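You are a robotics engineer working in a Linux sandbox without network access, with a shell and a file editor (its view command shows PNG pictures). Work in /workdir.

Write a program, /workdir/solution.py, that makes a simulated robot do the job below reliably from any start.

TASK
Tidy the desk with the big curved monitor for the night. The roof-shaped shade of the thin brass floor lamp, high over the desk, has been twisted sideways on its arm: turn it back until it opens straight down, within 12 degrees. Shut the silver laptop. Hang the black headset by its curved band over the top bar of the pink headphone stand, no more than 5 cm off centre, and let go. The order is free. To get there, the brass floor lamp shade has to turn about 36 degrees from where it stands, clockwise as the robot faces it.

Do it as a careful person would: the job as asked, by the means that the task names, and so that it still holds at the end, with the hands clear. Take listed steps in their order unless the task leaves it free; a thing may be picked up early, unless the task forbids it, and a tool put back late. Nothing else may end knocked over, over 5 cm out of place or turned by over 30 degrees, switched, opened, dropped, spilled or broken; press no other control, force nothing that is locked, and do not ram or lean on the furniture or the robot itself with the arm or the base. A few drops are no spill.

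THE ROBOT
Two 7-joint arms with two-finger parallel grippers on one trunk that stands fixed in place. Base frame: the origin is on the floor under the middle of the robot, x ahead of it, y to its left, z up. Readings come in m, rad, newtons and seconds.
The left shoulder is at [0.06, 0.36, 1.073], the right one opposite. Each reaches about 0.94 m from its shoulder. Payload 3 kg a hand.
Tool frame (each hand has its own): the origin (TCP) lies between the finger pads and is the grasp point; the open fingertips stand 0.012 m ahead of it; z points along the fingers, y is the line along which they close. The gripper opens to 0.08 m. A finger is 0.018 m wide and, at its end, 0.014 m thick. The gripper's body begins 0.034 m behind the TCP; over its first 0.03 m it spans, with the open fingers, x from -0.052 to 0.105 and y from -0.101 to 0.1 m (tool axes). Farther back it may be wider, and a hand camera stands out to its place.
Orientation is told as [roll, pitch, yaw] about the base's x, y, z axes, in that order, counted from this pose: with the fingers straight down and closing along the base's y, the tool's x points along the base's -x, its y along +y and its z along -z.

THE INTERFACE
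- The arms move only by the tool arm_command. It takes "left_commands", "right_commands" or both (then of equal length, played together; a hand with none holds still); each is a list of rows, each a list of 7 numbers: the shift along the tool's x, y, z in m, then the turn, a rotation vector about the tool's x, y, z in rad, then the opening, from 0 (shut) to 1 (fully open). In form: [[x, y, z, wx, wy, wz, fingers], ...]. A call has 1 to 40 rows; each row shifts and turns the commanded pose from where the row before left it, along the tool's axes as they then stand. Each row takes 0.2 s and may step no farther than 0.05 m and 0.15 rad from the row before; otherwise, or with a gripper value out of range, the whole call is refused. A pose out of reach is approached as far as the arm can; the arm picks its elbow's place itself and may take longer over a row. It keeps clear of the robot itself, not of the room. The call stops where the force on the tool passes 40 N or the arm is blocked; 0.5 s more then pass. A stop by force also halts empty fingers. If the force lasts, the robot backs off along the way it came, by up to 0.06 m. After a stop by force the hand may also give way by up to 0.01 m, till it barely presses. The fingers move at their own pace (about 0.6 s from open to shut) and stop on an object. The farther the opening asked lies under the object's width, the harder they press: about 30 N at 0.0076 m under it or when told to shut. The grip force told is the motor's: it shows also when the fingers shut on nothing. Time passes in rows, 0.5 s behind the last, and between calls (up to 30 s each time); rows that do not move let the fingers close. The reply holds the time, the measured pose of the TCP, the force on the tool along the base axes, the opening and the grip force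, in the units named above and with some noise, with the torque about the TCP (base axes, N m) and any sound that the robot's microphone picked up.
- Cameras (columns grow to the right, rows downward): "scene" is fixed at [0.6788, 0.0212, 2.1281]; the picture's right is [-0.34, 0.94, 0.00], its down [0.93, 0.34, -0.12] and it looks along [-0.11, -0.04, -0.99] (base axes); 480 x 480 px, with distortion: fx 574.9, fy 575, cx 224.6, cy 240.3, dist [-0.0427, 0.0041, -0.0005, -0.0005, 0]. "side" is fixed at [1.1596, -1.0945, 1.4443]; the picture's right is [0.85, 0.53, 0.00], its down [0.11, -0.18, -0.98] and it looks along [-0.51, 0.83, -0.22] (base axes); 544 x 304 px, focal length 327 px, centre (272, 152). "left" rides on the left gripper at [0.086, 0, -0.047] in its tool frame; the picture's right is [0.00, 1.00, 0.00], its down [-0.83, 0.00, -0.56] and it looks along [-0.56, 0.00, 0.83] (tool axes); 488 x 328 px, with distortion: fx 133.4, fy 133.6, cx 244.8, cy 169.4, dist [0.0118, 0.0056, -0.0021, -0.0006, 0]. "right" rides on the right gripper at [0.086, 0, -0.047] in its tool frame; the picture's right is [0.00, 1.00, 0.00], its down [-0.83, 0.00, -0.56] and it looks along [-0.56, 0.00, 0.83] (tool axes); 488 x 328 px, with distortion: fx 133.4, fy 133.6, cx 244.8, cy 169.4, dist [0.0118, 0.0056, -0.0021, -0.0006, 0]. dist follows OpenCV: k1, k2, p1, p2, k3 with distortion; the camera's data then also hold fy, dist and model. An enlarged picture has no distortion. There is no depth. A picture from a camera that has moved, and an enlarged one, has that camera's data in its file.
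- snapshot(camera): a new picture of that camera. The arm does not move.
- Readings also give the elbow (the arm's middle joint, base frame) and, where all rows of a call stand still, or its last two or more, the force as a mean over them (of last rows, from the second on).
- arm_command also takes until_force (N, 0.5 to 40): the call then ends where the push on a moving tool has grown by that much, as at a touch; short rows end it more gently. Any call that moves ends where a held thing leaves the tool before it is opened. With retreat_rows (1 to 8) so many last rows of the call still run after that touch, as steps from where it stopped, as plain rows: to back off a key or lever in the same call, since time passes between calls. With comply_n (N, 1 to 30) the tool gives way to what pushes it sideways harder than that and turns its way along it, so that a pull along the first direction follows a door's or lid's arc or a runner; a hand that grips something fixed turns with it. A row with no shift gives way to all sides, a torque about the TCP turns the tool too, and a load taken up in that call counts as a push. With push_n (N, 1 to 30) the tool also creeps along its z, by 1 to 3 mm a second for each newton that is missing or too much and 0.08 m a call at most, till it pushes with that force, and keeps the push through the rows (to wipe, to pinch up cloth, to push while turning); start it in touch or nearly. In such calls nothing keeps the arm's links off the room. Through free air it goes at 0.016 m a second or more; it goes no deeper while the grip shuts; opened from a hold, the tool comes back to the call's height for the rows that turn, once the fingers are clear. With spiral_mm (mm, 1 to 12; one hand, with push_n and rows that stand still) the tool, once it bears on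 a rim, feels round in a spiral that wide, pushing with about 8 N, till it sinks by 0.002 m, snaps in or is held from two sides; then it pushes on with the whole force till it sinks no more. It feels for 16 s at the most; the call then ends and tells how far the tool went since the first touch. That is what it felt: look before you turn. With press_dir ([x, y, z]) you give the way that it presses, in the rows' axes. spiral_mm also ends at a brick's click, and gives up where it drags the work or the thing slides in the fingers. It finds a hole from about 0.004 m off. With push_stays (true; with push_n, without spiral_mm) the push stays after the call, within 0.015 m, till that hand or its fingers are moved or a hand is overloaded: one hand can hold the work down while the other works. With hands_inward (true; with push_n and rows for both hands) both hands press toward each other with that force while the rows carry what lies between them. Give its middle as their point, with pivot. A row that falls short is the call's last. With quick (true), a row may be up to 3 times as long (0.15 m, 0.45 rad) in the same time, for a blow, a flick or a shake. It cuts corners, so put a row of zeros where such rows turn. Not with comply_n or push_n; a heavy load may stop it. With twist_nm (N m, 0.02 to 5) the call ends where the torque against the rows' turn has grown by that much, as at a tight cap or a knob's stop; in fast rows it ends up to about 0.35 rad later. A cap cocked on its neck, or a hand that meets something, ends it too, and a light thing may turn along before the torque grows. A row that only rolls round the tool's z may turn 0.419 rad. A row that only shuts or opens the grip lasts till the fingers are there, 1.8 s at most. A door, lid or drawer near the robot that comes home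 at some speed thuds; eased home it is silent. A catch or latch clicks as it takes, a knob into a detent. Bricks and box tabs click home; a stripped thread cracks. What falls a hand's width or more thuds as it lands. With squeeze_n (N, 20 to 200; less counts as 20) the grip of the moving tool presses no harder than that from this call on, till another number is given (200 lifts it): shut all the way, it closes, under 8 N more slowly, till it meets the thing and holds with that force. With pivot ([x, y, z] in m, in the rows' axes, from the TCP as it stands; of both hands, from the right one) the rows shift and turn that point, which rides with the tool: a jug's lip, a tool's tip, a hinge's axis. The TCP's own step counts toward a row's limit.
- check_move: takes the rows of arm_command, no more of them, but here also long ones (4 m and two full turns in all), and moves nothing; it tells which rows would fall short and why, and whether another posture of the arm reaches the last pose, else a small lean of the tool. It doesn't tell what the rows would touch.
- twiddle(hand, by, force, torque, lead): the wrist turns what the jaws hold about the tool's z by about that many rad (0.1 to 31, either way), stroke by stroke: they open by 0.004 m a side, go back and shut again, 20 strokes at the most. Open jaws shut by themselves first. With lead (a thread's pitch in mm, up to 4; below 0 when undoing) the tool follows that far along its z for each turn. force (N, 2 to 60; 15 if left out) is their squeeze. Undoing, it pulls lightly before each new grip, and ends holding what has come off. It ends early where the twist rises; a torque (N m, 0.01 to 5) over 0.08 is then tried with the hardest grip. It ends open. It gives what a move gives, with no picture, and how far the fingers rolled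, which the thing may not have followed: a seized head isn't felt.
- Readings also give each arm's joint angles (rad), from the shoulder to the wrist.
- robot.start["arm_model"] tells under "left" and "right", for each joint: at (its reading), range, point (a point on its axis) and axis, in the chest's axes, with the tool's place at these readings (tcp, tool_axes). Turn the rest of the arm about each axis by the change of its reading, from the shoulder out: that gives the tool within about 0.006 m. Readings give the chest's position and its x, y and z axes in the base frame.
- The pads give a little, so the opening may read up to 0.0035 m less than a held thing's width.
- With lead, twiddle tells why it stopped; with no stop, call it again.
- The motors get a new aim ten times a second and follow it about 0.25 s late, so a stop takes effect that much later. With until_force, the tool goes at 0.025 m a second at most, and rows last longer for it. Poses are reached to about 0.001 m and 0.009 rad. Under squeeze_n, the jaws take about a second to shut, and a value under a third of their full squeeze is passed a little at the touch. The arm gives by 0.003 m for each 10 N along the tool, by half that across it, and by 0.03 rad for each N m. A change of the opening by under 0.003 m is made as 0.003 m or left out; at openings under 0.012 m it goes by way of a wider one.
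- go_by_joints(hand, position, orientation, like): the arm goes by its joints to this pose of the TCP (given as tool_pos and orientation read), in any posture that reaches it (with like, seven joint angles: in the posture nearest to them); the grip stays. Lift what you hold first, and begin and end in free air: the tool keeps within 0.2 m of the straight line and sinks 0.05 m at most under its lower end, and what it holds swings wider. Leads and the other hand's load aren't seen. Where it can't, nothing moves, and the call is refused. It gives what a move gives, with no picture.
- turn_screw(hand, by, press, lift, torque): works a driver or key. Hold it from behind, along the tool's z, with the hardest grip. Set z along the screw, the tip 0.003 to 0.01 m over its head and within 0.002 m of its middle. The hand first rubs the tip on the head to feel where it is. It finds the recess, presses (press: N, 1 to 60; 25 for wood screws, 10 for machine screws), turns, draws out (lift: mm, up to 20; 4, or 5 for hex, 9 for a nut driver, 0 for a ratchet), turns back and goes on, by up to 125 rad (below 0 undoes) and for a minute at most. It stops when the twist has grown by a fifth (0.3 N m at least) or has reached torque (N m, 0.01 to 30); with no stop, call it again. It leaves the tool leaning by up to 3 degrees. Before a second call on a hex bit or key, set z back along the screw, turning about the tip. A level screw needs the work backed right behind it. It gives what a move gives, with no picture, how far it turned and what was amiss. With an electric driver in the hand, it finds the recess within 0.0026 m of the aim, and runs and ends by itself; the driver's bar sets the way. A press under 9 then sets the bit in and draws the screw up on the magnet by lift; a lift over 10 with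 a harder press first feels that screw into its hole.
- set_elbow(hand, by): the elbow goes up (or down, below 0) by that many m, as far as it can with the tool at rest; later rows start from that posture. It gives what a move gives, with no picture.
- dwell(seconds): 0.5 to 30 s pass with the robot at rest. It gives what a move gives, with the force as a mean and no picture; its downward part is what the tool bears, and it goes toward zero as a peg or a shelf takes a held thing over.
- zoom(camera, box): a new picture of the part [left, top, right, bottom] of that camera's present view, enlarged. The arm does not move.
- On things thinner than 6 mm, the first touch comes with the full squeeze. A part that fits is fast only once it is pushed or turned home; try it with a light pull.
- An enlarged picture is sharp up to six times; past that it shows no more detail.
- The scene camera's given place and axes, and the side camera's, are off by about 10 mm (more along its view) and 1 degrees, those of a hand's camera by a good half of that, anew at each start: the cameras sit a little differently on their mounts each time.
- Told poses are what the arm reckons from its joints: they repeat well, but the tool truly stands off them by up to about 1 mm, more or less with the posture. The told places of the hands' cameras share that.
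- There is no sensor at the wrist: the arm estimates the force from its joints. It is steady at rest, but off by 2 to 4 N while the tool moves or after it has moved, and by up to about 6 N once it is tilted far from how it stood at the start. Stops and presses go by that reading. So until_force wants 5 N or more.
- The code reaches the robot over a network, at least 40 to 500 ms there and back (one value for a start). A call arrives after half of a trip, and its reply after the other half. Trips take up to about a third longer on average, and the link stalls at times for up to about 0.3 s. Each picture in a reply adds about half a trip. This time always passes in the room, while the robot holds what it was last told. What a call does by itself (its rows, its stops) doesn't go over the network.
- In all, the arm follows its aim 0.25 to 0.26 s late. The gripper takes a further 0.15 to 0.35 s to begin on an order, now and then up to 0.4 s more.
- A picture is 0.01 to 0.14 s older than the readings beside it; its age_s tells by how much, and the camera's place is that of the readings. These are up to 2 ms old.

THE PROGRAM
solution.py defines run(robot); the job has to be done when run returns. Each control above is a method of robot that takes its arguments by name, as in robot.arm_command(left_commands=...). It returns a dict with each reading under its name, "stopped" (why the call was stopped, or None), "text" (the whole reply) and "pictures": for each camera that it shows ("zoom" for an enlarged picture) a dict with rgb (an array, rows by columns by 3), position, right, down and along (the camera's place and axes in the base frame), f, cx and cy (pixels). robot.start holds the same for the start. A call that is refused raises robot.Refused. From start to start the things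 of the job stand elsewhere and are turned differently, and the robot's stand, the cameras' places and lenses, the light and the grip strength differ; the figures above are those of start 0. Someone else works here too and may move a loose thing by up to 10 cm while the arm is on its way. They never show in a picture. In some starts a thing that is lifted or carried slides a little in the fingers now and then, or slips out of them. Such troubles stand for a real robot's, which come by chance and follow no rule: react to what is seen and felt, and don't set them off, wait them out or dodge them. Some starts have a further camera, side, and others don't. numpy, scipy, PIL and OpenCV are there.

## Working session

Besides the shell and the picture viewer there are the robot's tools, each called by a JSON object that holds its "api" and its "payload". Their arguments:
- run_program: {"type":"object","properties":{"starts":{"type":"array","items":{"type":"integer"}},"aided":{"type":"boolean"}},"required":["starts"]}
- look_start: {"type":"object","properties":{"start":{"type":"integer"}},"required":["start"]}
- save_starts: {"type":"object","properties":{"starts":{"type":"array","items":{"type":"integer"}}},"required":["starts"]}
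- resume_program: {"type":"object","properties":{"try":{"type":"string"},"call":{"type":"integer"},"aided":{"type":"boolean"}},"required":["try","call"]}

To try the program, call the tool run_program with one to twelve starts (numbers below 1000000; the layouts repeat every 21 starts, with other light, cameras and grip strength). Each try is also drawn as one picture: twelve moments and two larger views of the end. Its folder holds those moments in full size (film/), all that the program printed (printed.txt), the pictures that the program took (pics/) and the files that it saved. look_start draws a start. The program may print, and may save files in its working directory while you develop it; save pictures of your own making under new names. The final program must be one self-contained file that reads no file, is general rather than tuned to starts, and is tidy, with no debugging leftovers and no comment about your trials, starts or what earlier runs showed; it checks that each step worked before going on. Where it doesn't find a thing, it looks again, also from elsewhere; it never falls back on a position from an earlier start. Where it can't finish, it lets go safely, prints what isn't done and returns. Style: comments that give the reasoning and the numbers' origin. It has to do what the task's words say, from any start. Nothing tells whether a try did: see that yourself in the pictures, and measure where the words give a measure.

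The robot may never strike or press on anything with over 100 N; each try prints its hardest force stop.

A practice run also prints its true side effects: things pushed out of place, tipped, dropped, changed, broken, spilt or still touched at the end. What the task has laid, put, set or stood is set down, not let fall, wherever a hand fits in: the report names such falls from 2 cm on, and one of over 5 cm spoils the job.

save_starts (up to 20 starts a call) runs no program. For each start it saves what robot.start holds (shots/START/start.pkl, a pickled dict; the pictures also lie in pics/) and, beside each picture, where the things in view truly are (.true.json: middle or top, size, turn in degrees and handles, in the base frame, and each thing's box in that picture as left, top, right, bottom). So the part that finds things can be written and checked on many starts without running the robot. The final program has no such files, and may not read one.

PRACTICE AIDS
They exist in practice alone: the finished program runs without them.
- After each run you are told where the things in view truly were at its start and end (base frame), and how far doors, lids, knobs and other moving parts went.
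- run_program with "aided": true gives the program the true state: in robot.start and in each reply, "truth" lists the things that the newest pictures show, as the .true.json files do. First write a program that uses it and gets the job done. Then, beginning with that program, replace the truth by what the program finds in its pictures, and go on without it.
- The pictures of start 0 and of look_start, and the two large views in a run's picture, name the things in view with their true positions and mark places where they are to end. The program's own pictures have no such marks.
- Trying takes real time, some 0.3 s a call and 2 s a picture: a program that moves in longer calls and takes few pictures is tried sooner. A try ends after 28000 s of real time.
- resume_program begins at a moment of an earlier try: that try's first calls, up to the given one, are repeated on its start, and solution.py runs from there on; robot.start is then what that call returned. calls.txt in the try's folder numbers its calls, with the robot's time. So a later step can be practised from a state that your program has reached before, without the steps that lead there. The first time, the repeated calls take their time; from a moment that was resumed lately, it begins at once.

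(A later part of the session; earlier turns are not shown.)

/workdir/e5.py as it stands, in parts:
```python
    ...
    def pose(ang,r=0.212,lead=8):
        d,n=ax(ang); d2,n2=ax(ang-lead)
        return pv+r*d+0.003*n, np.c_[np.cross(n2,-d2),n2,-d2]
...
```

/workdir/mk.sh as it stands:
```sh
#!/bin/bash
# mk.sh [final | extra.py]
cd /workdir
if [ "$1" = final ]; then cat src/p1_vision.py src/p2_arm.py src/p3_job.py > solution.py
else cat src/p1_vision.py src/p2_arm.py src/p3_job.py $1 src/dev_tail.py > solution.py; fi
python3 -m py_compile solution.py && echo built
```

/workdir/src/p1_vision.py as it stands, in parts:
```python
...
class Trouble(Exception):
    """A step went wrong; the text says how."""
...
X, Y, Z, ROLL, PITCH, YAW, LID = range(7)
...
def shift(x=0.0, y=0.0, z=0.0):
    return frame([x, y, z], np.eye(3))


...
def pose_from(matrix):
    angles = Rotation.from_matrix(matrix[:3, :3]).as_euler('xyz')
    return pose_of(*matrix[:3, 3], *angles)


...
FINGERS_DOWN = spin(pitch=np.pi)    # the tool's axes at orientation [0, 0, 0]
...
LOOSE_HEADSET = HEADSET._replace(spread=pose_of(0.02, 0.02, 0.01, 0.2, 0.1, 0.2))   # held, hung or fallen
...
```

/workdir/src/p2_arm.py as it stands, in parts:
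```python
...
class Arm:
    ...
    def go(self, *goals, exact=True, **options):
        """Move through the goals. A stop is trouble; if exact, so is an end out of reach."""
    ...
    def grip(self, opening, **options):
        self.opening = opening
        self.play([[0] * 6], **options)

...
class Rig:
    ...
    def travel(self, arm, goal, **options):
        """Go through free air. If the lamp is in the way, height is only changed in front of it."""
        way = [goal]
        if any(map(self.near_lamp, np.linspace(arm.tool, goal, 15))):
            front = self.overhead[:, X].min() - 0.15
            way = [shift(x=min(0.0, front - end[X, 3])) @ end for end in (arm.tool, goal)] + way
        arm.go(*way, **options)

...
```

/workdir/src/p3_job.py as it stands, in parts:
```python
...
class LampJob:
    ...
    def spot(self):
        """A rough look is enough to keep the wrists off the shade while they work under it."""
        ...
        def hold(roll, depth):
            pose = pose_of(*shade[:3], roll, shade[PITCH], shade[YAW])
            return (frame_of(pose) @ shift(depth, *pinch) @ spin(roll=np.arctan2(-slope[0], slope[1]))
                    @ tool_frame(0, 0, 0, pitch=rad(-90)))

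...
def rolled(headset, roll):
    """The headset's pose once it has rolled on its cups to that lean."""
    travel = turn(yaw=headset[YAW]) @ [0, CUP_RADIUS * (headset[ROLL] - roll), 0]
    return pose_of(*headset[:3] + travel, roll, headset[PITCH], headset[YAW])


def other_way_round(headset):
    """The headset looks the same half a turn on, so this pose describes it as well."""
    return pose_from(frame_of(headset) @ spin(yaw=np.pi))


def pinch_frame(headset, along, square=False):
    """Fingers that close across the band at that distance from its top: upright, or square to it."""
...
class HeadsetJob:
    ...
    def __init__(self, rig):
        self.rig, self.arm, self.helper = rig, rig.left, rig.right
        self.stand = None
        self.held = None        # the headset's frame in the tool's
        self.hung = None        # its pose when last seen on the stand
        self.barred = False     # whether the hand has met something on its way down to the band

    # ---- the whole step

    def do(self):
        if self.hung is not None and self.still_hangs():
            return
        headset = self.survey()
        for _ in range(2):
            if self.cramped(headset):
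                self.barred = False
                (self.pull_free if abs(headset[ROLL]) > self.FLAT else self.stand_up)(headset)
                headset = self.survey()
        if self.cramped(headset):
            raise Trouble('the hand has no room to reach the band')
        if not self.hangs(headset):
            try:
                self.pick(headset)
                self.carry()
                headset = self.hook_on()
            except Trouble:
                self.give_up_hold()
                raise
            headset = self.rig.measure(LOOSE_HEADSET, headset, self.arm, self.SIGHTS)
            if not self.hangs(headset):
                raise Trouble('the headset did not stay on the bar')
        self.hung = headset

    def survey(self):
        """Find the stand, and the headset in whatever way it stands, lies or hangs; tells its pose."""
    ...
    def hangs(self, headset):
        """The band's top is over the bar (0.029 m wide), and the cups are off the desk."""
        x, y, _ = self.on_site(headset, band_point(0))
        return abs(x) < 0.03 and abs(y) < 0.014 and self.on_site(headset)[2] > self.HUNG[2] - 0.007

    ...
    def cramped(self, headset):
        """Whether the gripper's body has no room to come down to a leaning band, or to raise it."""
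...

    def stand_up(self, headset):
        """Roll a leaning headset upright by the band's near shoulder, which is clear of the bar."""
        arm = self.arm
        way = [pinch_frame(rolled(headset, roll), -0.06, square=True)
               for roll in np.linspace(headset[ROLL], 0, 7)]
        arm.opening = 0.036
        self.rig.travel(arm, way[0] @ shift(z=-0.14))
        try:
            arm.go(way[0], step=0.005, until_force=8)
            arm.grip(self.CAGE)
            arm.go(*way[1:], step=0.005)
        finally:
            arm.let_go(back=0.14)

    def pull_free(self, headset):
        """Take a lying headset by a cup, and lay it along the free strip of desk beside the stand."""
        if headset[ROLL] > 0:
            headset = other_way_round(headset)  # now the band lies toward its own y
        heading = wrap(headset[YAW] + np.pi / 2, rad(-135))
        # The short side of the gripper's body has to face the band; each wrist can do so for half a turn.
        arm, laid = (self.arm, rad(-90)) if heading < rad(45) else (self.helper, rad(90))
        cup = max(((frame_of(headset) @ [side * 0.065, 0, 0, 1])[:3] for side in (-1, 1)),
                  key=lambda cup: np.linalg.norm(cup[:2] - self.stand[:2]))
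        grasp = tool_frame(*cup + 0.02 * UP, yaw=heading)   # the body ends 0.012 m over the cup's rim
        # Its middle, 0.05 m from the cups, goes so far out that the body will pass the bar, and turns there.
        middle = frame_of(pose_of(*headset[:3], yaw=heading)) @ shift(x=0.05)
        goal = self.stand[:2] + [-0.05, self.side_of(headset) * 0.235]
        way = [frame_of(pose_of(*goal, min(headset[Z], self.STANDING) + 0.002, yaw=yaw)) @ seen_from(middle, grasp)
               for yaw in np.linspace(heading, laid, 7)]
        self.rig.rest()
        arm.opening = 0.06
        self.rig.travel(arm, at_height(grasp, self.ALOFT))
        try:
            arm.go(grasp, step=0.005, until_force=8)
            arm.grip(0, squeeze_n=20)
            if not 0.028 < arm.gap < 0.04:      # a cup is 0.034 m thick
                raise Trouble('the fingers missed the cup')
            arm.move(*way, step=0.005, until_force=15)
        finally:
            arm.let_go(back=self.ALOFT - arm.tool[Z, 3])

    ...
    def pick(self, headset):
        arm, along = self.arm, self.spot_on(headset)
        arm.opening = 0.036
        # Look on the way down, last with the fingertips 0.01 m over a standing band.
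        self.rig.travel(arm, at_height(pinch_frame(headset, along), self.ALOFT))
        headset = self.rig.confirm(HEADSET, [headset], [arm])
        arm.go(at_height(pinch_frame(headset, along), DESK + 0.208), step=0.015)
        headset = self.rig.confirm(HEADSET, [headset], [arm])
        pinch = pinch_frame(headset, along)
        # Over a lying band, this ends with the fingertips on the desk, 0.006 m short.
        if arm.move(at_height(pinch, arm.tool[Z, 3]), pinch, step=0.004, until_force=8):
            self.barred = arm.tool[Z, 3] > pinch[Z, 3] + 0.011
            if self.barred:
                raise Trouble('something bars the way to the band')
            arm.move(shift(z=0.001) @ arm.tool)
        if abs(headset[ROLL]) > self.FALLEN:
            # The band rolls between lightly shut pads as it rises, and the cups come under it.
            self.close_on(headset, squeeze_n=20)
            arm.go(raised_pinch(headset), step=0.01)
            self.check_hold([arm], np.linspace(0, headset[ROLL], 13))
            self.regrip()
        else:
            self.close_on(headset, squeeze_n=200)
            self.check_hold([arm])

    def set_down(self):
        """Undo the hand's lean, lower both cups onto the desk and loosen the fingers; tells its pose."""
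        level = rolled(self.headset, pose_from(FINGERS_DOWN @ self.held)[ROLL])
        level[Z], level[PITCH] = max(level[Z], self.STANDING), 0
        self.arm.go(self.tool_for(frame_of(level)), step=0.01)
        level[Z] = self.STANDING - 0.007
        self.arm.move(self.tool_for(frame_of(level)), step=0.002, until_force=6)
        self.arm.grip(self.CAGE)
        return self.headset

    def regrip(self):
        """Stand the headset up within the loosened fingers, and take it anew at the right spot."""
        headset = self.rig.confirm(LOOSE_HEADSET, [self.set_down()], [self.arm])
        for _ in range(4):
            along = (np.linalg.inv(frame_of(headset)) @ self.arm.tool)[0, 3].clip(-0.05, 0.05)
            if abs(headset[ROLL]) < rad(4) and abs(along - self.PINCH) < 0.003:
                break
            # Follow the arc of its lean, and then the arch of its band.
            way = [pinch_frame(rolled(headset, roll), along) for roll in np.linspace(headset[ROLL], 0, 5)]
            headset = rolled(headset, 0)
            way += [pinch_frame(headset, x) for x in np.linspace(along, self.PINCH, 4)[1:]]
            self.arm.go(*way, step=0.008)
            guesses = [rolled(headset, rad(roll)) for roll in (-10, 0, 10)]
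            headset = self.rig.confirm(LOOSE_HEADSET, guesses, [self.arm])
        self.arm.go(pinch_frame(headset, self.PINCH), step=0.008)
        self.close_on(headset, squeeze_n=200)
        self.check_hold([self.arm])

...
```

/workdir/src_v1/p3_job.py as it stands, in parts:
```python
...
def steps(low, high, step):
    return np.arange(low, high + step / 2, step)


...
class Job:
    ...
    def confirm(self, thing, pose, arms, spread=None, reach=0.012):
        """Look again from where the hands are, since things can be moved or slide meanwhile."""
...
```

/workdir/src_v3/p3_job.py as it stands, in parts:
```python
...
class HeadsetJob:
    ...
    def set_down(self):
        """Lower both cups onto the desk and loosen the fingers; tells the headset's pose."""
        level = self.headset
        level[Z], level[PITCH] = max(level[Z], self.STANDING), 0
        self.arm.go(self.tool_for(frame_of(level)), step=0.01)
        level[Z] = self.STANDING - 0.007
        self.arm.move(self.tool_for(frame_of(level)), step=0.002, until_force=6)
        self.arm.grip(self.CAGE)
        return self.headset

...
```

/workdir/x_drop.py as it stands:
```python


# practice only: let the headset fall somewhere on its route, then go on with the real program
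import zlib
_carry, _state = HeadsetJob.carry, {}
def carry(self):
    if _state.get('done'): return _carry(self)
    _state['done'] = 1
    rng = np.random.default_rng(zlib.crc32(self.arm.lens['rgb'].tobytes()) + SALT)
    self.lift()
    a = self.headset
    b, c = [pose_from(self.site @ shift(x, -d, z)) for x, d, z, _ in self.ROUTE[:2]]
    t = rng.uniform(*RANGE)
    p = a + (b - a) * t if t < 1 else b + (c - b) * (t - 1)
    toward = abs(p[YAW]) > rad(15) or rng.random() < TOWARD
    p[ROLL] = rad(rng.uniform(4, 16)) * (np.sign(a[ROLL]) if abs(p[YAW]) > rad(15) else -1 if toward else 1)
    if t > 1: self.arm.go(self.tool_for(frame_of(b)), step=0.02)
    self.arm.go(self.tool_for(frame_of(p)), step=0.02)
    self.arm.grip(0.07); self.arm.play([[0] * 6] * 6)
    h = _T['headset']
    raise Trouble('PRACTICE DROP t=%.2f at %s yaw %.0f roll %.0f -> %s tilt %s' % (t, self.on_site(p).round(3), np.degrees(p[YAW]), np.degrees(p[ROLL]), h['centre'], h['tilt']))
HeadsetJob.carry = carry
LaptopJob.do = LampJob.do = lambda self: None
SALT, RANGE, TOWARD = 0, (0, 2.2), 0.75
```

View /workdir/runs/025_start53/film.png

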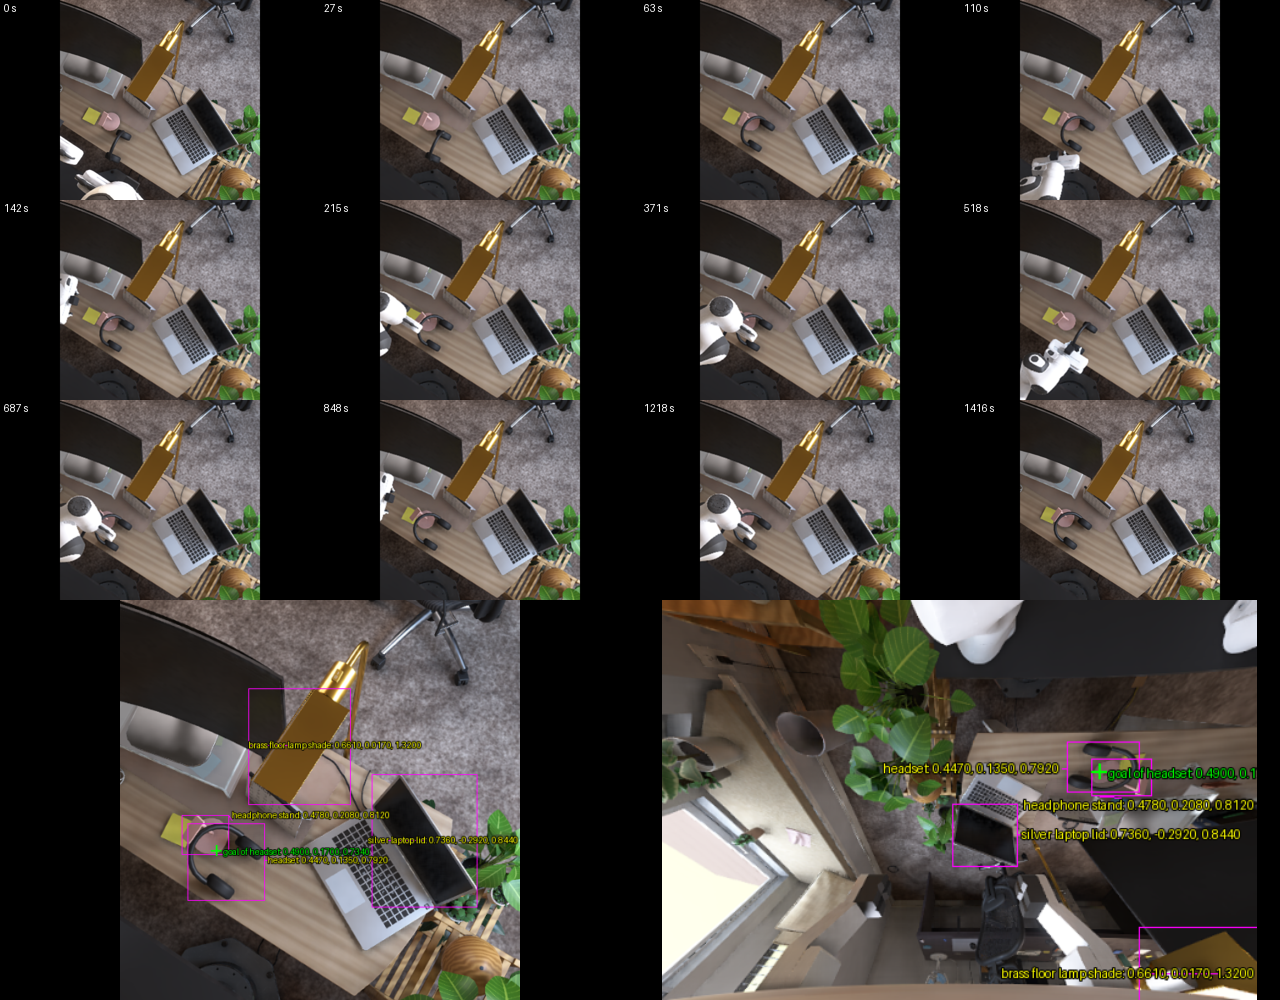

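```bash
cd /workdir && python3 - <<'E'
p='src/p3_job.py'; s=open(p).read()
def rep(a,b):
    global s
    assert s.count(a)==1,(s.count(a),a); s=s.replace(a,b)
rep('''        for _ in range(2):
            if self.cramped(headset):
                self.barred = False
                (self.pull_free if abs(headset[ROLL]) > self.FLAT else self.stand_up)(headset)
                headset = self.survey()
        if self.cramped(headset):
            raise Trouble('the hand has no room to reach the band')
        if not self.hangs(headset):
            try:
                self.pick(headset)
''','''        pulls = 0
        while abs(headset[ROLL]) > self.FLAT and self.cramped(headset):
            if pulls == 2:
                raise Trouble('the hand has no room to reach the band')
            self.pull_free(headset)
            headset, pulls = self.survey(), pulls + 1
        if not self.hangs(headset):
            try:
                (self.stand_up if self.cramped(headset) else self.pick)(headset)
''')
a=s.index('    def stand_up(self, headset):'); b=s.index('    def pull_free(self, headset):')
s=s[:a]+'''    def stand_up(self, headset):
        """Cage a leaning band by its near shoulder, clear of the bar; roll it upright and take hold."""
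        arm, upright, self.barred = self.arm, rolled(headset, 0), False
        way = [pinch_frame(rolled(headset, roll), -0.06, square=True)
               for roll in np.linspace(headset[ROLL], 0, 7)]
        way += [pinch_frame(upright, along, square=True) for along in steps(-0.05, 0, 0.01)]
        arm.opening = 0.036
        self.rig.travel(arm, way[0] @ shift(z=-0.14))
        arm.go(way[0], step=0.005, until_force=8)
        arm.grip(self.CAGE)
        arm.go(*way[1:], step=0.008)
        self.take_hold(upright)

'''+s[b:]
rep('''        if headset[ROLL] > 0:
            headset = other_way_round(headset)  # now the band lies toward its own y
''','''        self.barred = False
        if headset[ROLL] > 0:
            headset = other_way_round(headset)  # now the band lies toward its own y
''')
rep('''        """Undo the hand's lean, lower both cups onto the desk and loosen the fingers; tells its pose."""
        level = rolled(self.headset, pose_from(FINGERS_DOWN @ self.held)[ROLL])
''','''        """Lower both cups onto the desk and loosen the fingers; tells the headset's pose."""
        level = self.headset
''')
rep('''    def regrip(self):
        """Stand the headset up within the loosened fingers, and take it anew at the right spot."""
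        headset = self.rig.confirm(LOOSE_HEADSET, [self.set_down()], [self.arm])
''','''    def take_hold(self, headset):
        """Grip a caged headset upright and at the right spot. Let go of, it would topple."""
        headset = self.rig.confirm(LOOSE_HEADSET, [headset], [self.arm])
''')
s=s.replace('self.regrip()','self.take_hold(self.set_down())')
open(p,'w').write(s)
E
sed -i 's/^SALT, RANGE, TOWARD = .*/SALT, RANGE, TOWARD = 0, (1.05, 1.9), 1.0/' x_drop.py; ./mk.sh x_drop.py; for s in 44 45 54; do cut -c1-200 runs/025_start$s/log.txt | sed -E 's/\.0\b//g; s/, / /g' | awk '/PRACTICE/{f=1} f' | grep -E "PRINT| R [0-9]|truth|SHORT|FIT LOOSE" | head -22; done
```

```text
built
PRINT Hanging the headset: PRACTICE DROP t=0.84 at [-0.041 -0.152  0.069] yaw -14 roll -14 -> [0.452 0.094 0.788] tilt 59
FIT LOOSE_HEADSET [51 53] [0.8  0.74] err [0.6 -0.6 -1.2 58.6 0.8 1.1 0] ('tilt' 59) moved [-3.3 1.1 7.8 -1 -0.9 -0.2 0] mounts [-3.1 3.1 7.3 3 -4.6 1.3 0 0 0 0,
  #56 R 16 {} t 116.6 [0.3798 0.0686 0.9594] [0 0 74] F [-0.1 -1.1 1.8] gap 0.06 q [1 0.1 -0.1 2.2 0 0.8 -0.4] E [0.13 -0.26 1.38]  
  #57 R 37 {'until_force': 8} t 124.7 [0.3804 0.0685 0.7773] [-0 -0 74] F [0.3 0.1 2.9] gap 0.06 q [1 0.5 -0.1 2.2 0.1 0.4 -0.4] E [0.18 -0.17 1.31]  
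  #58 R 1 {'squeeze_n': 20} t 127.1 [0.38 0.0684 0.7772] [-0 -0 74] F [-0.4 -1.2 3.5] gap 0.0339 q [1 0.5 -0.1 2.2 0.1 0.4 -0.4] E [0.18 -0.17 1.31]  
    truth headset [0.454 0.093 0.788] -> [0.43 -0.07 0.79] 80 60
  #59 R 40 {'until_force': 15} t 135.8 [0.3583 -0.1014 0.7811] [0 0 79] F [-0.7 0.3 0.3] gap 0.0339 q [0.8 0.3 -0 2.7 0.1 0.2 -0.7] E [0.18 -0.25 1.36]  
  #60 R 12 {'until_force': 15} t 138.9 [0.3663 -0.1144 0.7807] [0 0 90] F [0.8 1.5 0] gap 0.0339 q [0.7 0.3 0 2.7 0 0.2 -0.9] E [0.19 -0.26 1.36]  
    truth headset [0.431 -0.071 0.79] -> [0.426 -0.012 0.748] -88 104
  #61 R 1 {} t 140.2 [0.3662 -0.1144 0.7811] [0 0 90] F [-0.3 0.8 1.9] gap 0.0499 q [0.7 0.3 0 2.7 -0 0.2 -0.9] E [0.19 -0.26 1.35]  
  #62 R 9 {} t 142.7 [0.3661 -0.1147 0.9609] [0 0 90] F [0.2 0.9 -0.9] gap 0.0499 q [0.7 -0.3 -0 2.7 -0 0.7 -0.9] E [0.05 -0.37 1.4]  
  #63 R 13 {} t 146.2 [0.3016 -0.4199 1.3488] [0 0 -0] F [0.4 -1 1.4] gap 0.08 q [0.1 -0.8 -0.1 2 -0.1 1.9 -0.1] E [-0.12 -0.38 1.35]  
FIT LOOSE_HEADSET [76 78] [0.86 0.86] err [0.9 -1.6 -2.7 103.7 0.4 -0.6 0] ('tilt' 104) moved [-1.6 -2.1 2.3 -1 0.2 -1.6 0] mounts [-2.8 3.1 7.7 3.4 -4.8 0.9 0 0 0 0
  #80 R 14 {} t 201 [0.3604 -0.0661 0.9583] [0 0 92] F [-2 -0.8 1.2] gap 0.06 q [0.7 -0.2 0.1 2.6 0 0.7 -0.8] E [0.07 -0.34 1.4]  
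  #81 R 1 {} t 201.9 [0.3639 -0.0648 0.9594] [-0 0 91] F [-2 -1.5 0.2] gap 0.06 q [0.7 -0.2 0.1 2.6 0 0.7 -0.8] E [0.07 -0.34 1.4]  
  #82 R 37 {'until_force': 8} t 210.1 [0.3631 -0.0641 0.7782] [0 -0 91] F [-1.8 0.6 2.8] gap 0.06 q [0.7 0.3 0.1 2.6 -0.1 0.2 -0.8] E [0.2 -0.24 1.35]  
  #83 R 1 {'squeeze_n': 20} t 212.7 [0.3629 -0.0643 0.7783] [0 -0 92] F [-1.1 1.3 3.1] gap 0.0339 q [0.7 0.3 0.1 2.6 -0.1 0.2 -0.8] E [0.2 -0.24 1.35]  
    truth headset [0.427 -0.012 0.748] -> [0.432 -0.066 0.75] -90 104
  #84 R 17 {'until_force': 15} t 217.6 [0.3667 -0.1159 0.7798] [0 0 90] F [0.6 0.8 0.1] gap 0.0339 q [0.6 0.3 0.1 2.7 -0.1 0.2 -0.8] E [0.19 -0.26 1.35]  
  #85 R 1 {} t 219.4 [0.3666 -0.116 0.7796] [0 0 90] F [1.1 0.1 0.8] gap 0.0499 q [0.6 0.3 0.1 2.7 -0.1 0.2 -0.8] E [0.2 -0.26 1.35]  
  #86 R 10 {} t 222.1 [0.3666 -0.1168 0.9593] [0 -0 90] F [-0.5 1.2 1] gap 0.0499 q [0.6 -0.3 0.1 2.7 0 0.7 -0.9] E [0.05 -0.36 1.4]  
  #87 R 13 {} t 225.4 [0.3003 -0.4202 1.3495] [0 0 0] F [-1.1 2 0.2] gap 0.08 q [-0 -0.8 -0.1 2 -0.1 1.9 -0.1] E [-0.12 -0.37 1.35]  
PRINT Hanging the headset: PRACTICE DROP t=0.77 at [-0.047 -0.148  0.068] yaw -21 roll -13 -> [0.417 0.044 0.779] tilt 67
FIT LOOSE_HEADSET [51 53] [0.8 0.7] err [-0.2 0.1 -0.4 67.1 0.8 1.3 0] ('tilt' 67) moved [0.1 0.4 2.7 -0.7 -0.8 -0 0] mounts [2.1 -6 -2.7 -1.3 3.9 1.1 0 0 0 0 0
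  #56 R 18 {} t 110.7 [0.4603 -0.0237 0.9597] [-0 0 68] F [-0.3 -1 0.1] gap 0.06 q [0.5 0.1 0.2 2.3 -0 0.8 -0.5] E [0.15 -0.3 1.38]  
  #57 R 37 {'until_force': 8} t 118.7 [0.46 -0.0234 0.7782] [0 0 68] F [0.8 -0.8 0.5] gap 0.06 q [0.5 0.5 0.1 2.3 -0.2 0.4 -0.4] E [0.24 -0.24 1.31]  
  #58 R 1 {'squeeze_n': 20} t 120.8 [0.4601 -0.0236 0.7783] [0 0 68] F [0.6 -1 0.6] gap 0.0342 q [0.5 0.5 0.1 2.3 -0.2 0.4 -0.4] E [0.24 -0.24 1.31]  
    truth headset [0.417 0.044 0.779] -> [0.382 -0.107 0.784] -105 67
  #59 R 40 {'until_force': 15} t 129.4 [0.4327 -0.1688 0.7813] [0 -1 76] F [-0.1 -0.7 -2.6] gap 0.0339 q [0.3 0.3 0.2 2.6 -0.2 0.2 -0.7] E [0.23 -0.3 1.35]  
  #60 R 16 {'until_force': 15} t 133.2 [0.4472 -0.1552 0.7813] [0 -0 90] F [-0.6 -0.2 -2.2] gap 0.0339 q [0.2 0.3 0.2 2.6 -0.3 0.2 -0.9] E [0.24 -0.3 1.34]  
    truth headset [0.382 -0.107 0.783] -> [0.378 -0.068 0.748] 91 104
  #61 R 1 {} t 134.2 [0.4473 -0.155 0.7814] [0 -0 90] F [-0.6 -0.2 -0.1] gap 0.0501 q [0.2 0.3 0.2 2.6 -0.3 0.2 -0.9] E [0.24 -0.3 1.34]  
  #62 R 9 {} t 136.6 [0.4467 -0.156 0.9605] [0 -0 90] F [1.4 -0.8 0.4] gap 0.0501 q [0.1 -0.2 0.4 2.6 0.1 0.7 -1.2] E [0.08 -0.33 1.4]  
  #63 R 13 {} t 139.8 [0.3004 -0.42 1.3501] [0 -0 -0] F [-0.5 0.3 0.1] gap 0.0801 q [-0.4 -0.8 0 2 0 1.9 -0.3] E [-0.1 -0.3 1.35]  
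FIT LOOSE_HEADSET [76 78] [0.86 0.87] err [-0.2 -0.4 -1.8 103.8 0.2 0.4 0] ('tilt' 104) moved [1.9 -2.3 -2.2 0.1 -0.3 -0.1 0] mounts [1.9 -5.9 -2.5 -1 4 0.8 0 0 0 
  #80 R 13 {} t 192.5 [0.3123 -0.1213 0.9579] [0 0 91] F [-0.4 -0.6 0.2] gap 0.06 q [0.3 -0.5 0.5 2.8 0.3 0.8 -1.1] E [-0.03 -0.35 1.39]  
  #81 R 1 {} t 193.3 [0.314 -0.1201 0.96] [0 -0 91] F [-1.2 -0.6 -0.6] gap 0.06 q [0.3 -0.5 0.5 2.8 0.3 0.8 -1.1] E [-0.03 -0.35 1.39]  
  #82 R 37 {'until_force': 8} t 201.3 [0.3138 -0.1199 0.7787] [0 -0 91] F [-1 -1 -0.4] gap 0.06 q [0.4 0.2 0.2 2.8 -0.5 0.1 -0.4] E [0.2 -0.28 1.36]  
  #83 R 1 {'squeeze_n': 20} t 203.4 [0.3138 -0.12 0.7788] [0 -0 92] F [-0.9 -1.1 -0.6] gap 0.0339 q [0.4 0.2 0.2 2.8 -0.6 0.1 -0.4] E [0.2 -0.28 1.36]  
    truth headset [0.377 -0.068 0.748] -> [0.381 -0.104 0.749] 89 104
  #84 R 14 {'until_force': 15} t 207.6 [0.3163 -0.1535 0.7801] [0 0 90] F [0.1 0.1 -0.6] gap 0.0339 q [0.3 0.2 0.2 2.9 -0.6 0.1 -0.5] E [0.19 -0.3 1.36]  
  #85 R 1 {} t 209.5 [0.3166 -0.1537 0.78] [-0 0 90] F [-0.4 -0.3 -0.2] gap 0.0501 q [0.3 0.2 0.2 2.9 -0.6 0.1 -0.5] E [0.19 -0.3 1.37]  
  #86 R 9 {} t 211.9 [0.3163 -0.1539 0.9607] [-0 0 90] F [-0.7 -0.3 -0.8] gap 0.0501 q [0.2 -0.6 0.6 2.9 0.4 0.8 -1.2] E [-0.06 -0.34 1.38]  
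  #87 R 12 {} t 214.9 [0.3019 -0.42 1.3489] [-0 0 0] F [-0.2 -0.4 -1] gap 0.0801 q [-0.5 -0.8 0.1 2 0.1 1.9 -0.4] E [-0.09 -0.27 1.35]  
PRINT Hanging the headset: PRACTICE DROP t=0.88 at [-0.039 -0.156  0.07 ] yaw -11 roll -11 -> [0.388 0.046 0.778] tilt 69
FIT LOOSE_HEADSET [51 53] [0.88 0.79] err [-0.7 1.4 -0.5 68.7 -0.1 0.1 0] ('tilt' 69) moved [0.7 -0.2 2.9 -2.2 -0.2 0.1 0] mounts [4.3 2.5 -1.4 -8 -6.7 -2.1 0 0 0 0.
  #56 R 15 {} t 120.1 [0.314 0.0127 0.9609] [0 0 81] F [-0.8 -1.1 0.8] gap 0.06 q [0.8 -0.1 0.2 2.5 0 0.7 -0.5] E [0.08 -0.32 1.4]  
  #57 R 37 {'until_force': 8} t 128.3 [0.3162 0.0128 0.7798] [-0 0 80] F [-0.9 -0.9 0.3] gap 0.06 q [0.8 0.4 0.1 2.5 -0.1 0.3 -0.3] E [0.18 -0.21 1.34]  
  #58 R 1 {'squeeze_n': 20} t 130.6 [0.3157 0.013 0.7799] [-0 -0 80] F [-0.9 -0.4 -0.4] gap 0.0339 q [0.8 0.4 0.1 2.5 -0.2 0.2 -0.3] E [0.18 -0.21 1.34]  
    truth headset [0.387 0.046 0.777] -> [0.378 -0.12 0.778] 85 68
  #59 R 40 {'until_force': 15} t 139.3 [0.3095 -0.1599 0.779] [0 -0 85] F [-1.6 0.5 0.2] gap 0.0339 q [0.6 0.2 0 2.9 -0.3 0 -0.6] E [0.18 -0.28 1.37]  
  #60 R 5 {'until_force': 15} t 141.1 [0.3129 -0.165 0.7792] [0 0 90] F [-1 0.5 -0.8] gap 0.0339 q [0.5 0.2 0 2.9 -0.3 0 -0.7] E [0.18 -0.29 1.37]  
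    truth headset [0.378 -0.12 0.778] -> [0.379 -0.07 0.748] -90 104
  #61 R 1 {} t 142.2 [0.3129 -0.1649 0.7792] [0 0 90] F [-1 0.4 -0.7] gap 0.0499 q [0.5 0.2 0 2.9 -0.3 0 -0.7] E [0.18 -0.29 1.37]  
  #62 R 10 {} t 144.9 [0.3131 -0.1654 0.9609] [0 -0 90] F [-0.9 0.5 -2.2] gap 0.0499 q [0.5 -0.6 0.2 2.9 0.2 0.8 -1] E [-0.04 -0.39 1.38]  
  #63 R 12 {} t 148.2 [0.3014 -0.4197 1.3493] [-0 0 0] F [-0.3 0.7 -0.3] gap 0.08 q [-0.2 -0.8 -0 2 -0 1.9 -0.2] E [-0.11 -0.32 1.35]  
FIT LOOSE_HEADSET [76 78] [0.86 0.88] err [-1 1.4 -0.4 103.7 -0 -0.5 0] ('tilt' 104) moved [1.4 -0.6 2.4 -0.3 -0.1 -0.6 0] mounts [4.6 2.3 -1.3 -7.8 -6.8 -2.6 0 0 0
  #80 R 13 {} t 204.8 [0.3128 -0.1162 0.9616] [-0 -0 89] F [-1.3 -0.6 -1.2] gap 0.0598 q [0.4 -0.5 0.4 2.8 0.2 0.8 -1] E [-0.02 -0.36 1.39]  
  #81 R 37 {'until_force': 8} t 213 [0.3128 -0.1177 0.7797] [-0 0 89] F [-1 -0.4 1] gap 0.0598 q [0.5 0.2 0.2 2.8 -0.4 0.1 -0.5] E [0.19 -0.28 1.36]  
  #82 R 1 {'squeeze_n': 20} t 215.3 [0.3127 -0.1176 0.7799] [0 0 89] F [-0.9 -0.2 1.2] gap 0.0339 q [0.5 0.2 0.2 2.8 -0.4 0.1 -0.5] E [0.19 -0.28 1.36]  
    truth headset [0.378 -0.07 0.748] -> [0.381 -0.115 0.75] -92 104
  #83 R 16 {'until_force': 15} t 220.2 [0.3166 -0.1631 0.782] [1 0 90] F [-1.1 1.6 -4.3] gap 0.0339 q [0.4 0.2 0.2 2.9 -0.4 0.1 -0.6] E [0.18 -0.3 1.37]  
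  #84 R 1 {} t 222.3 [0.3164 -0.1632 0.782] [-0 0 90] F [-0.9 0.3 -1.7] gap 0.0499 q [0.4 0.2 0.1 2.9 -0.5 0.1 -0.6] E [0.18 -0.3 1.37]  
  #85 R 9 {} t 224.8 [0.3159 -0.1636 0.9603] [-0 0 90] F [-0.3 -0.4 -1.9] gap 0.0499 q [0.3 -0.6 0.4 2.9 0.3 0.8 -1.2] E [-0.06 -0.36 1.38]  
  #86 R 12 {} t 228 [0.302 -0.4208 1.3494] [0 0 0] F [-0.5 0.3 -0.3] gap 0.08 q [-0.4 -0.8 0.1 2 0.1 1.9 -0.3] E [-0.1 -0.28 1.35]  
  #87 R 0 {'hand': 'right' 'position': [0.3 -0.42 1.35] 'orientation': [0 0 0] 'like': [0.251 -0.857 -0.218 2.037 -0.175 1.946 0.042]} t 230 [0.2998 -0.4199 1.3496] [0 -0 0] F
```

{"api": "run_program", "payload": {"starts": [44,45,49,53,54,47], "aided": true}}

```text
start 44: the program ran to its end; ended at 294 s after 135 calls; force stops 1, the hardest at 40 N; side effects: none; picture: runs/026_start44/film.png
truly, at the start (base frame, m): brass floor lamp shade middle [0.661, 0.017, 1.32], turned to -36.0 degrees (shut -40.0, open 40.0); silver laptop lid middle [0.735, -0.292, 0.844], turned to 104.1 degrees (shut 0.0, open 130.0); headset middle [0.37, -0.046, 0.813], turned 0.0 degrees; headphone stand middle [0.478, 0.17, 0.812], turned -90.0 degrees
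truly, at the end (base frame, m): brass floor lamp shade middle [0.661, 0.017, 1.32], turned to -36.0 degrees (shut -40.0, open 40.0); silver laptop lid middle [0.735, -0.292, 0.844], turned to 104.1 degrees (shut 0.0, open 130.0); headset middle [0.488, 0.17, 0.828], turned -91.0 degrees; headphone stand middle [0.478, 0.17, 0.812], turned -90.0 degrees
truly, parts that move: brass floor lamp shade turns from -40 (shut) to 40 (open) degrees: -36 at the start, -36 to -36 on the way, -36 at the end; silver laptop lid turns from 0 (shut) to 130 (open) degrees: 104.1 at the start, 104.1 to 104.1 on the way, 104.1 at the end; silver laptop power button slides from 0 (shut) to 2 (open) mm: -0 at the start, -0 to -0 on the way, -0 at the end; mist diffuser lid turns from 0 (shut) to 100 (open) degrees: -0 at the start, -0 to -0 on the way, -0 at the end; brass floor lamp switch turns from -12 (shut) to 12 (open) degrees: -12 at the start, -12 to -12 on the way, -12 at the end
Hanging the headset: the left hand was stopped: stopped in row 7 (left hand): the held thing left the tool; the commanded pose is now the measured one
Done.

start 45: the program ran to its end; ended at 161 s after 110 calls; force stops 0; side effects: none; picture: runs/026_start45/film.png
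truly, at the start (base frame, m): brass floor lamp shade middle [0.611, -0.033, 1.32], turned to -36.0 degrees (shut -40.0, open 40.0); silver laptop lid middle [0.686, -0.342, 0.844], turned to 104.1 degrees (shut 0.0, open 130.0); headset middle [0.317, -0.054, 0.813], turned 175.0 degrees; headphone stand middle [0.428, 0.12, 0.812], turned -90.0 degrees; brass floor lamp switch middle [0.741, -0.04, 1.337], turned to -12.0 degrees (shut -12.0, open 12.0)
truly, at the end (base frame, m): brass floor lamp shade middle [0.611, -0.033, 1.32], turned to -36.0 degrees (shut -40.0, open 40.0); silver laptop lid middle [0.686, -0.342, 0.844], turned to 104.1 degrees (shut 0.0, open 130.0); headset middle [0.437, 0.122, 0.828], turned -91.0 degrees; headphone stand middle [0.427, 0.121, 0.812], turned -91.0 degrees
truly, parts that move: brass floor lamp shade turns from -40 (shut) to 40 (open) degrees: -36 at the start, -36 to -36 on the way, -36 at the end; silver laptop lid turns from 0 (shut) to 130 (open) degrees: 104.1 at the start, 104.1 to 104.1 on the way, 104.1 at the end; brass floor lamp switch turns from -12 (shut) to 12 (open) degrees: -12 at the start, -12 to -12 on the way, -12 at the end
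Hanging the headset: PRACTICE DROP t=1.90 at [ 0.002 -0.05   0.072] yaw -0 roll -13 -> [0.422, 0.08, 0.812] tilt 13
Done.

start 49: the program ran to its end; ended at 193 s after 105 calls; force stops 0; side effects: none; picture: runs/026_start49/film.png
truly, at the start (base frame, m): brass floor lamp shade middle [0.61, -0.083, 1.32], turned to -36.0 degrees (shut -40.0, open 40.0); silver laptop lid middle [0.685, -0.392, 0.844], turned to 104.1 degrees (shut 0.0, open 130.0); headset middle [0.355, -0.051, 0.813], turned 84.0 degrees; headphone stand middle [0.428, 0.07, 0.812], turned -90.0 degrees; brass floor lamp switch middle [0.741, -0.09, 1.337], turned to -12.0 degrees (shut -12.0, open 12.0)
truly, at the end (base frame, m): brass floor lamp shade middle [0.61, -0.083, 1.32], turned to -36.0 degrees (shut -40.0, open 40.0); silver laptop lid middle [0.685, -0.392, 0.844], turned to 104.1 degrees (shut 0.0, open 130.0); headset middle [0.437, 0.071, 0.828], turned 88.0 degrees; headphone stand middle [0.426, 0.071, 0.812], turned -92.0 degrees
truly, parts that move: brass floor lamp shade turns from -40 (shut) to 40 (open) degrees: -36 at the start, -36 to -36 on the way, -36 at the end; silver laptop lid turns from 0 (shut) to 130 (open) degrees: 104.1 at the start, 104.1 to 104.1 on the way, 104.1 at the end; brass floor lamp switch turns from -12 (shut) to 12 (open) degrees: -12 at the start, -12 to -12 on the way, -12 at the end
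Hanging the headset: PRACTICE DROP t=1.26 at [-0.021 -0.114  0.072] yaw -0 roll -11 -> [0.394, 0.003, 0.804] tilt 34
Done.

start 53: the program ran to its end; ended at 198 s after 105 calls; force stops 0; side effects: none; picture: runs/026_start53/film.png
truly, at the start (base frame, m): brass floor lamp shade middle [0.661, 0.017, 1.32], turned to -36.0 degrees (shut -40.0, open 40.0); silver laptop lid middle [0.736, -0.292, 0.844], turned to 104.1 degrees (shut 0.0, open 130.0); headset middle [0.389, 0.052, 0.813], turned 97.0 degrees; headphone stand middle [0.478, 0.17, 0.812], turned -90.0 degrees
truly, at the end (base frame, m): brass floor lamp shade middle [0.661, 0.017, 1.32], turned to -36.0 degrees (shut -40.0, open 40.0); silver laptop lid middle [0.736, -0.292, 0.844], turned to 104.1 degrees (shut 0.0, open 130.0); headset middle [0.491, 0.185, 0.828], turned 99.0 degrees; headphone stand middle [0.481, 0.183, 0.812], turned -80.0 degrees
truly, parts that move: brass floor lamp shade turns from -40 (shut) to 40 (open) degrees: -36 at the start, -36 to -36 on the way, -36 at the end; silver laptop lid turns from 0 (shut) to 130 (open) degrees: 104.1 at the start, 104.1 to 104.1 on the way, 104.1 at the end; brass floor lamp switch turns from -12 (shut) to 12 (open) degrees: -12 at the start, -12 to -12 on the way, -12 at the end
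Hanging the headset: PRACTICE DROP t=1.67 at [-0.006 -0.073  0.072] yaw -0 roll -11 -> [0.465, 0.123, 0.807] tilt 23
Done.

start 54: the program ran to its end; ended at 303 s after 134 calls; force stops 0; side effects: none; picture: runs/026_start54/film.png
truly, at the start (base frame, m): brass floor lamp shade middle [0.611, -0.033, 1.32], turned to -36.0 degrees (shut -40.0, open 40.0); silver laptop lid middle [0.685, -0.342, 0.844], turned to 104.1 degrees (shut 0.0, open 130.0); headset middle [0.313, -0.146, 0.813], turned -1.0 degrees; headphone stand middle [0.428, 0.12, 0.812], turned -90.0 degrees
truly, at the end (base frame, m): brass floor lamp shade middle [0.611, -0.033, 1.32], turned to -36.0 degrees (shut -40.0, open 40.0); silver laptop lid middle [0.685, -0.342, 0.844], turned to 104.1 degrees (shut 0.0, open 130.0); headset middle [0.438, 0.12, 0.828], turned -90.0 degrees; headphone stand middle [0.428, 0.12, 0.812], turned -90.0 degrees
truly, parts that move: brass floor lamp shade turns from -40 (shut) to 40 (open) degrees: -36 at the start, -36 to -36 on the way, -36 at the end; silver laptop lid turns from 0 (shut) to 130 (open) degrees: 104.1 at the start, 104.1 to 104.1 on the way, 104.1 at the end; silver laptop power button slides from 0 (shut) to 2 (open) mm: -0 at the start, -0 to -0 on the way, -0 at the end; mist diffuser lid turns from 0 (shut) to 100 (open) degrees: -0 at the start, -0 to -0 on the way, -0 at the end; brass floor lamp switch turns from -12 (shut) to 12 (open) degrees: -12 at the start, -12 to -12 on the way, -12 at the end
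Hanging the headset: the left hand was stopped: stopped in row 9 (left hand): the held thing left the tool; the commanded pose is now the measured one
Done.

start 47: the program ran to its end; ended at 229 s after 104 calls; force stops 0; side effects: none; picture: runs/026_start47/film.png
truly, at the start (base frame, m): brass floor lamp shade middle [0.711, 0.067, 1.32], turned to -36.0 degrees (shut -40.0, open 40.0); silver laptop lid middle [0.786, -0.242, 0.844], turned to 104.1 degrees (shut 0.0, open 130.0); headset middle [0.46, 0.092, 0.813], turned -94.0 degrees; headphone stand middle [0.528, 0.22, 0.812], turned -90.0 degrees
truly, at the end (base frame, m): brass floor lamp shade middle [0.711, 0.067, 1.32], turned to -36.0 degrees (shut -40.0, open 40.0); silver laptop lid middle [0.786, -0.242, 0.844], turned to 104.1 degrees (shut 0.0, open 130.0); headset middle [0.532, 0.225, 0.828], turned -95.0 degrees; headphone stand middle [0.522, 0.227, 0.812], turned -94.0 degrees
truly, parts that move: brass floor lamp shade turns from -40 (shut) to 40 (open) degrees: -36 at the start, -36 to -36 on the way, -36 at the end; silver laptop lid turns from 0 (shut) to 130 (open) degrees: 104.1 at the start, 104.1 to 104.1 on the way, 104.1 at the end; brass floor lamp switch turns from -12 (shut) to 12 (open) degrees: -12 at the start, -12 to -12 on the way, -12 at the end
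Hanging the headset: PRACTICE DROP t=1.66 at [-0.006 -0.074  0.072] yaw -0 roll -14 -> [0.521, 0.166, 0.807] tilt 23
Done.
```

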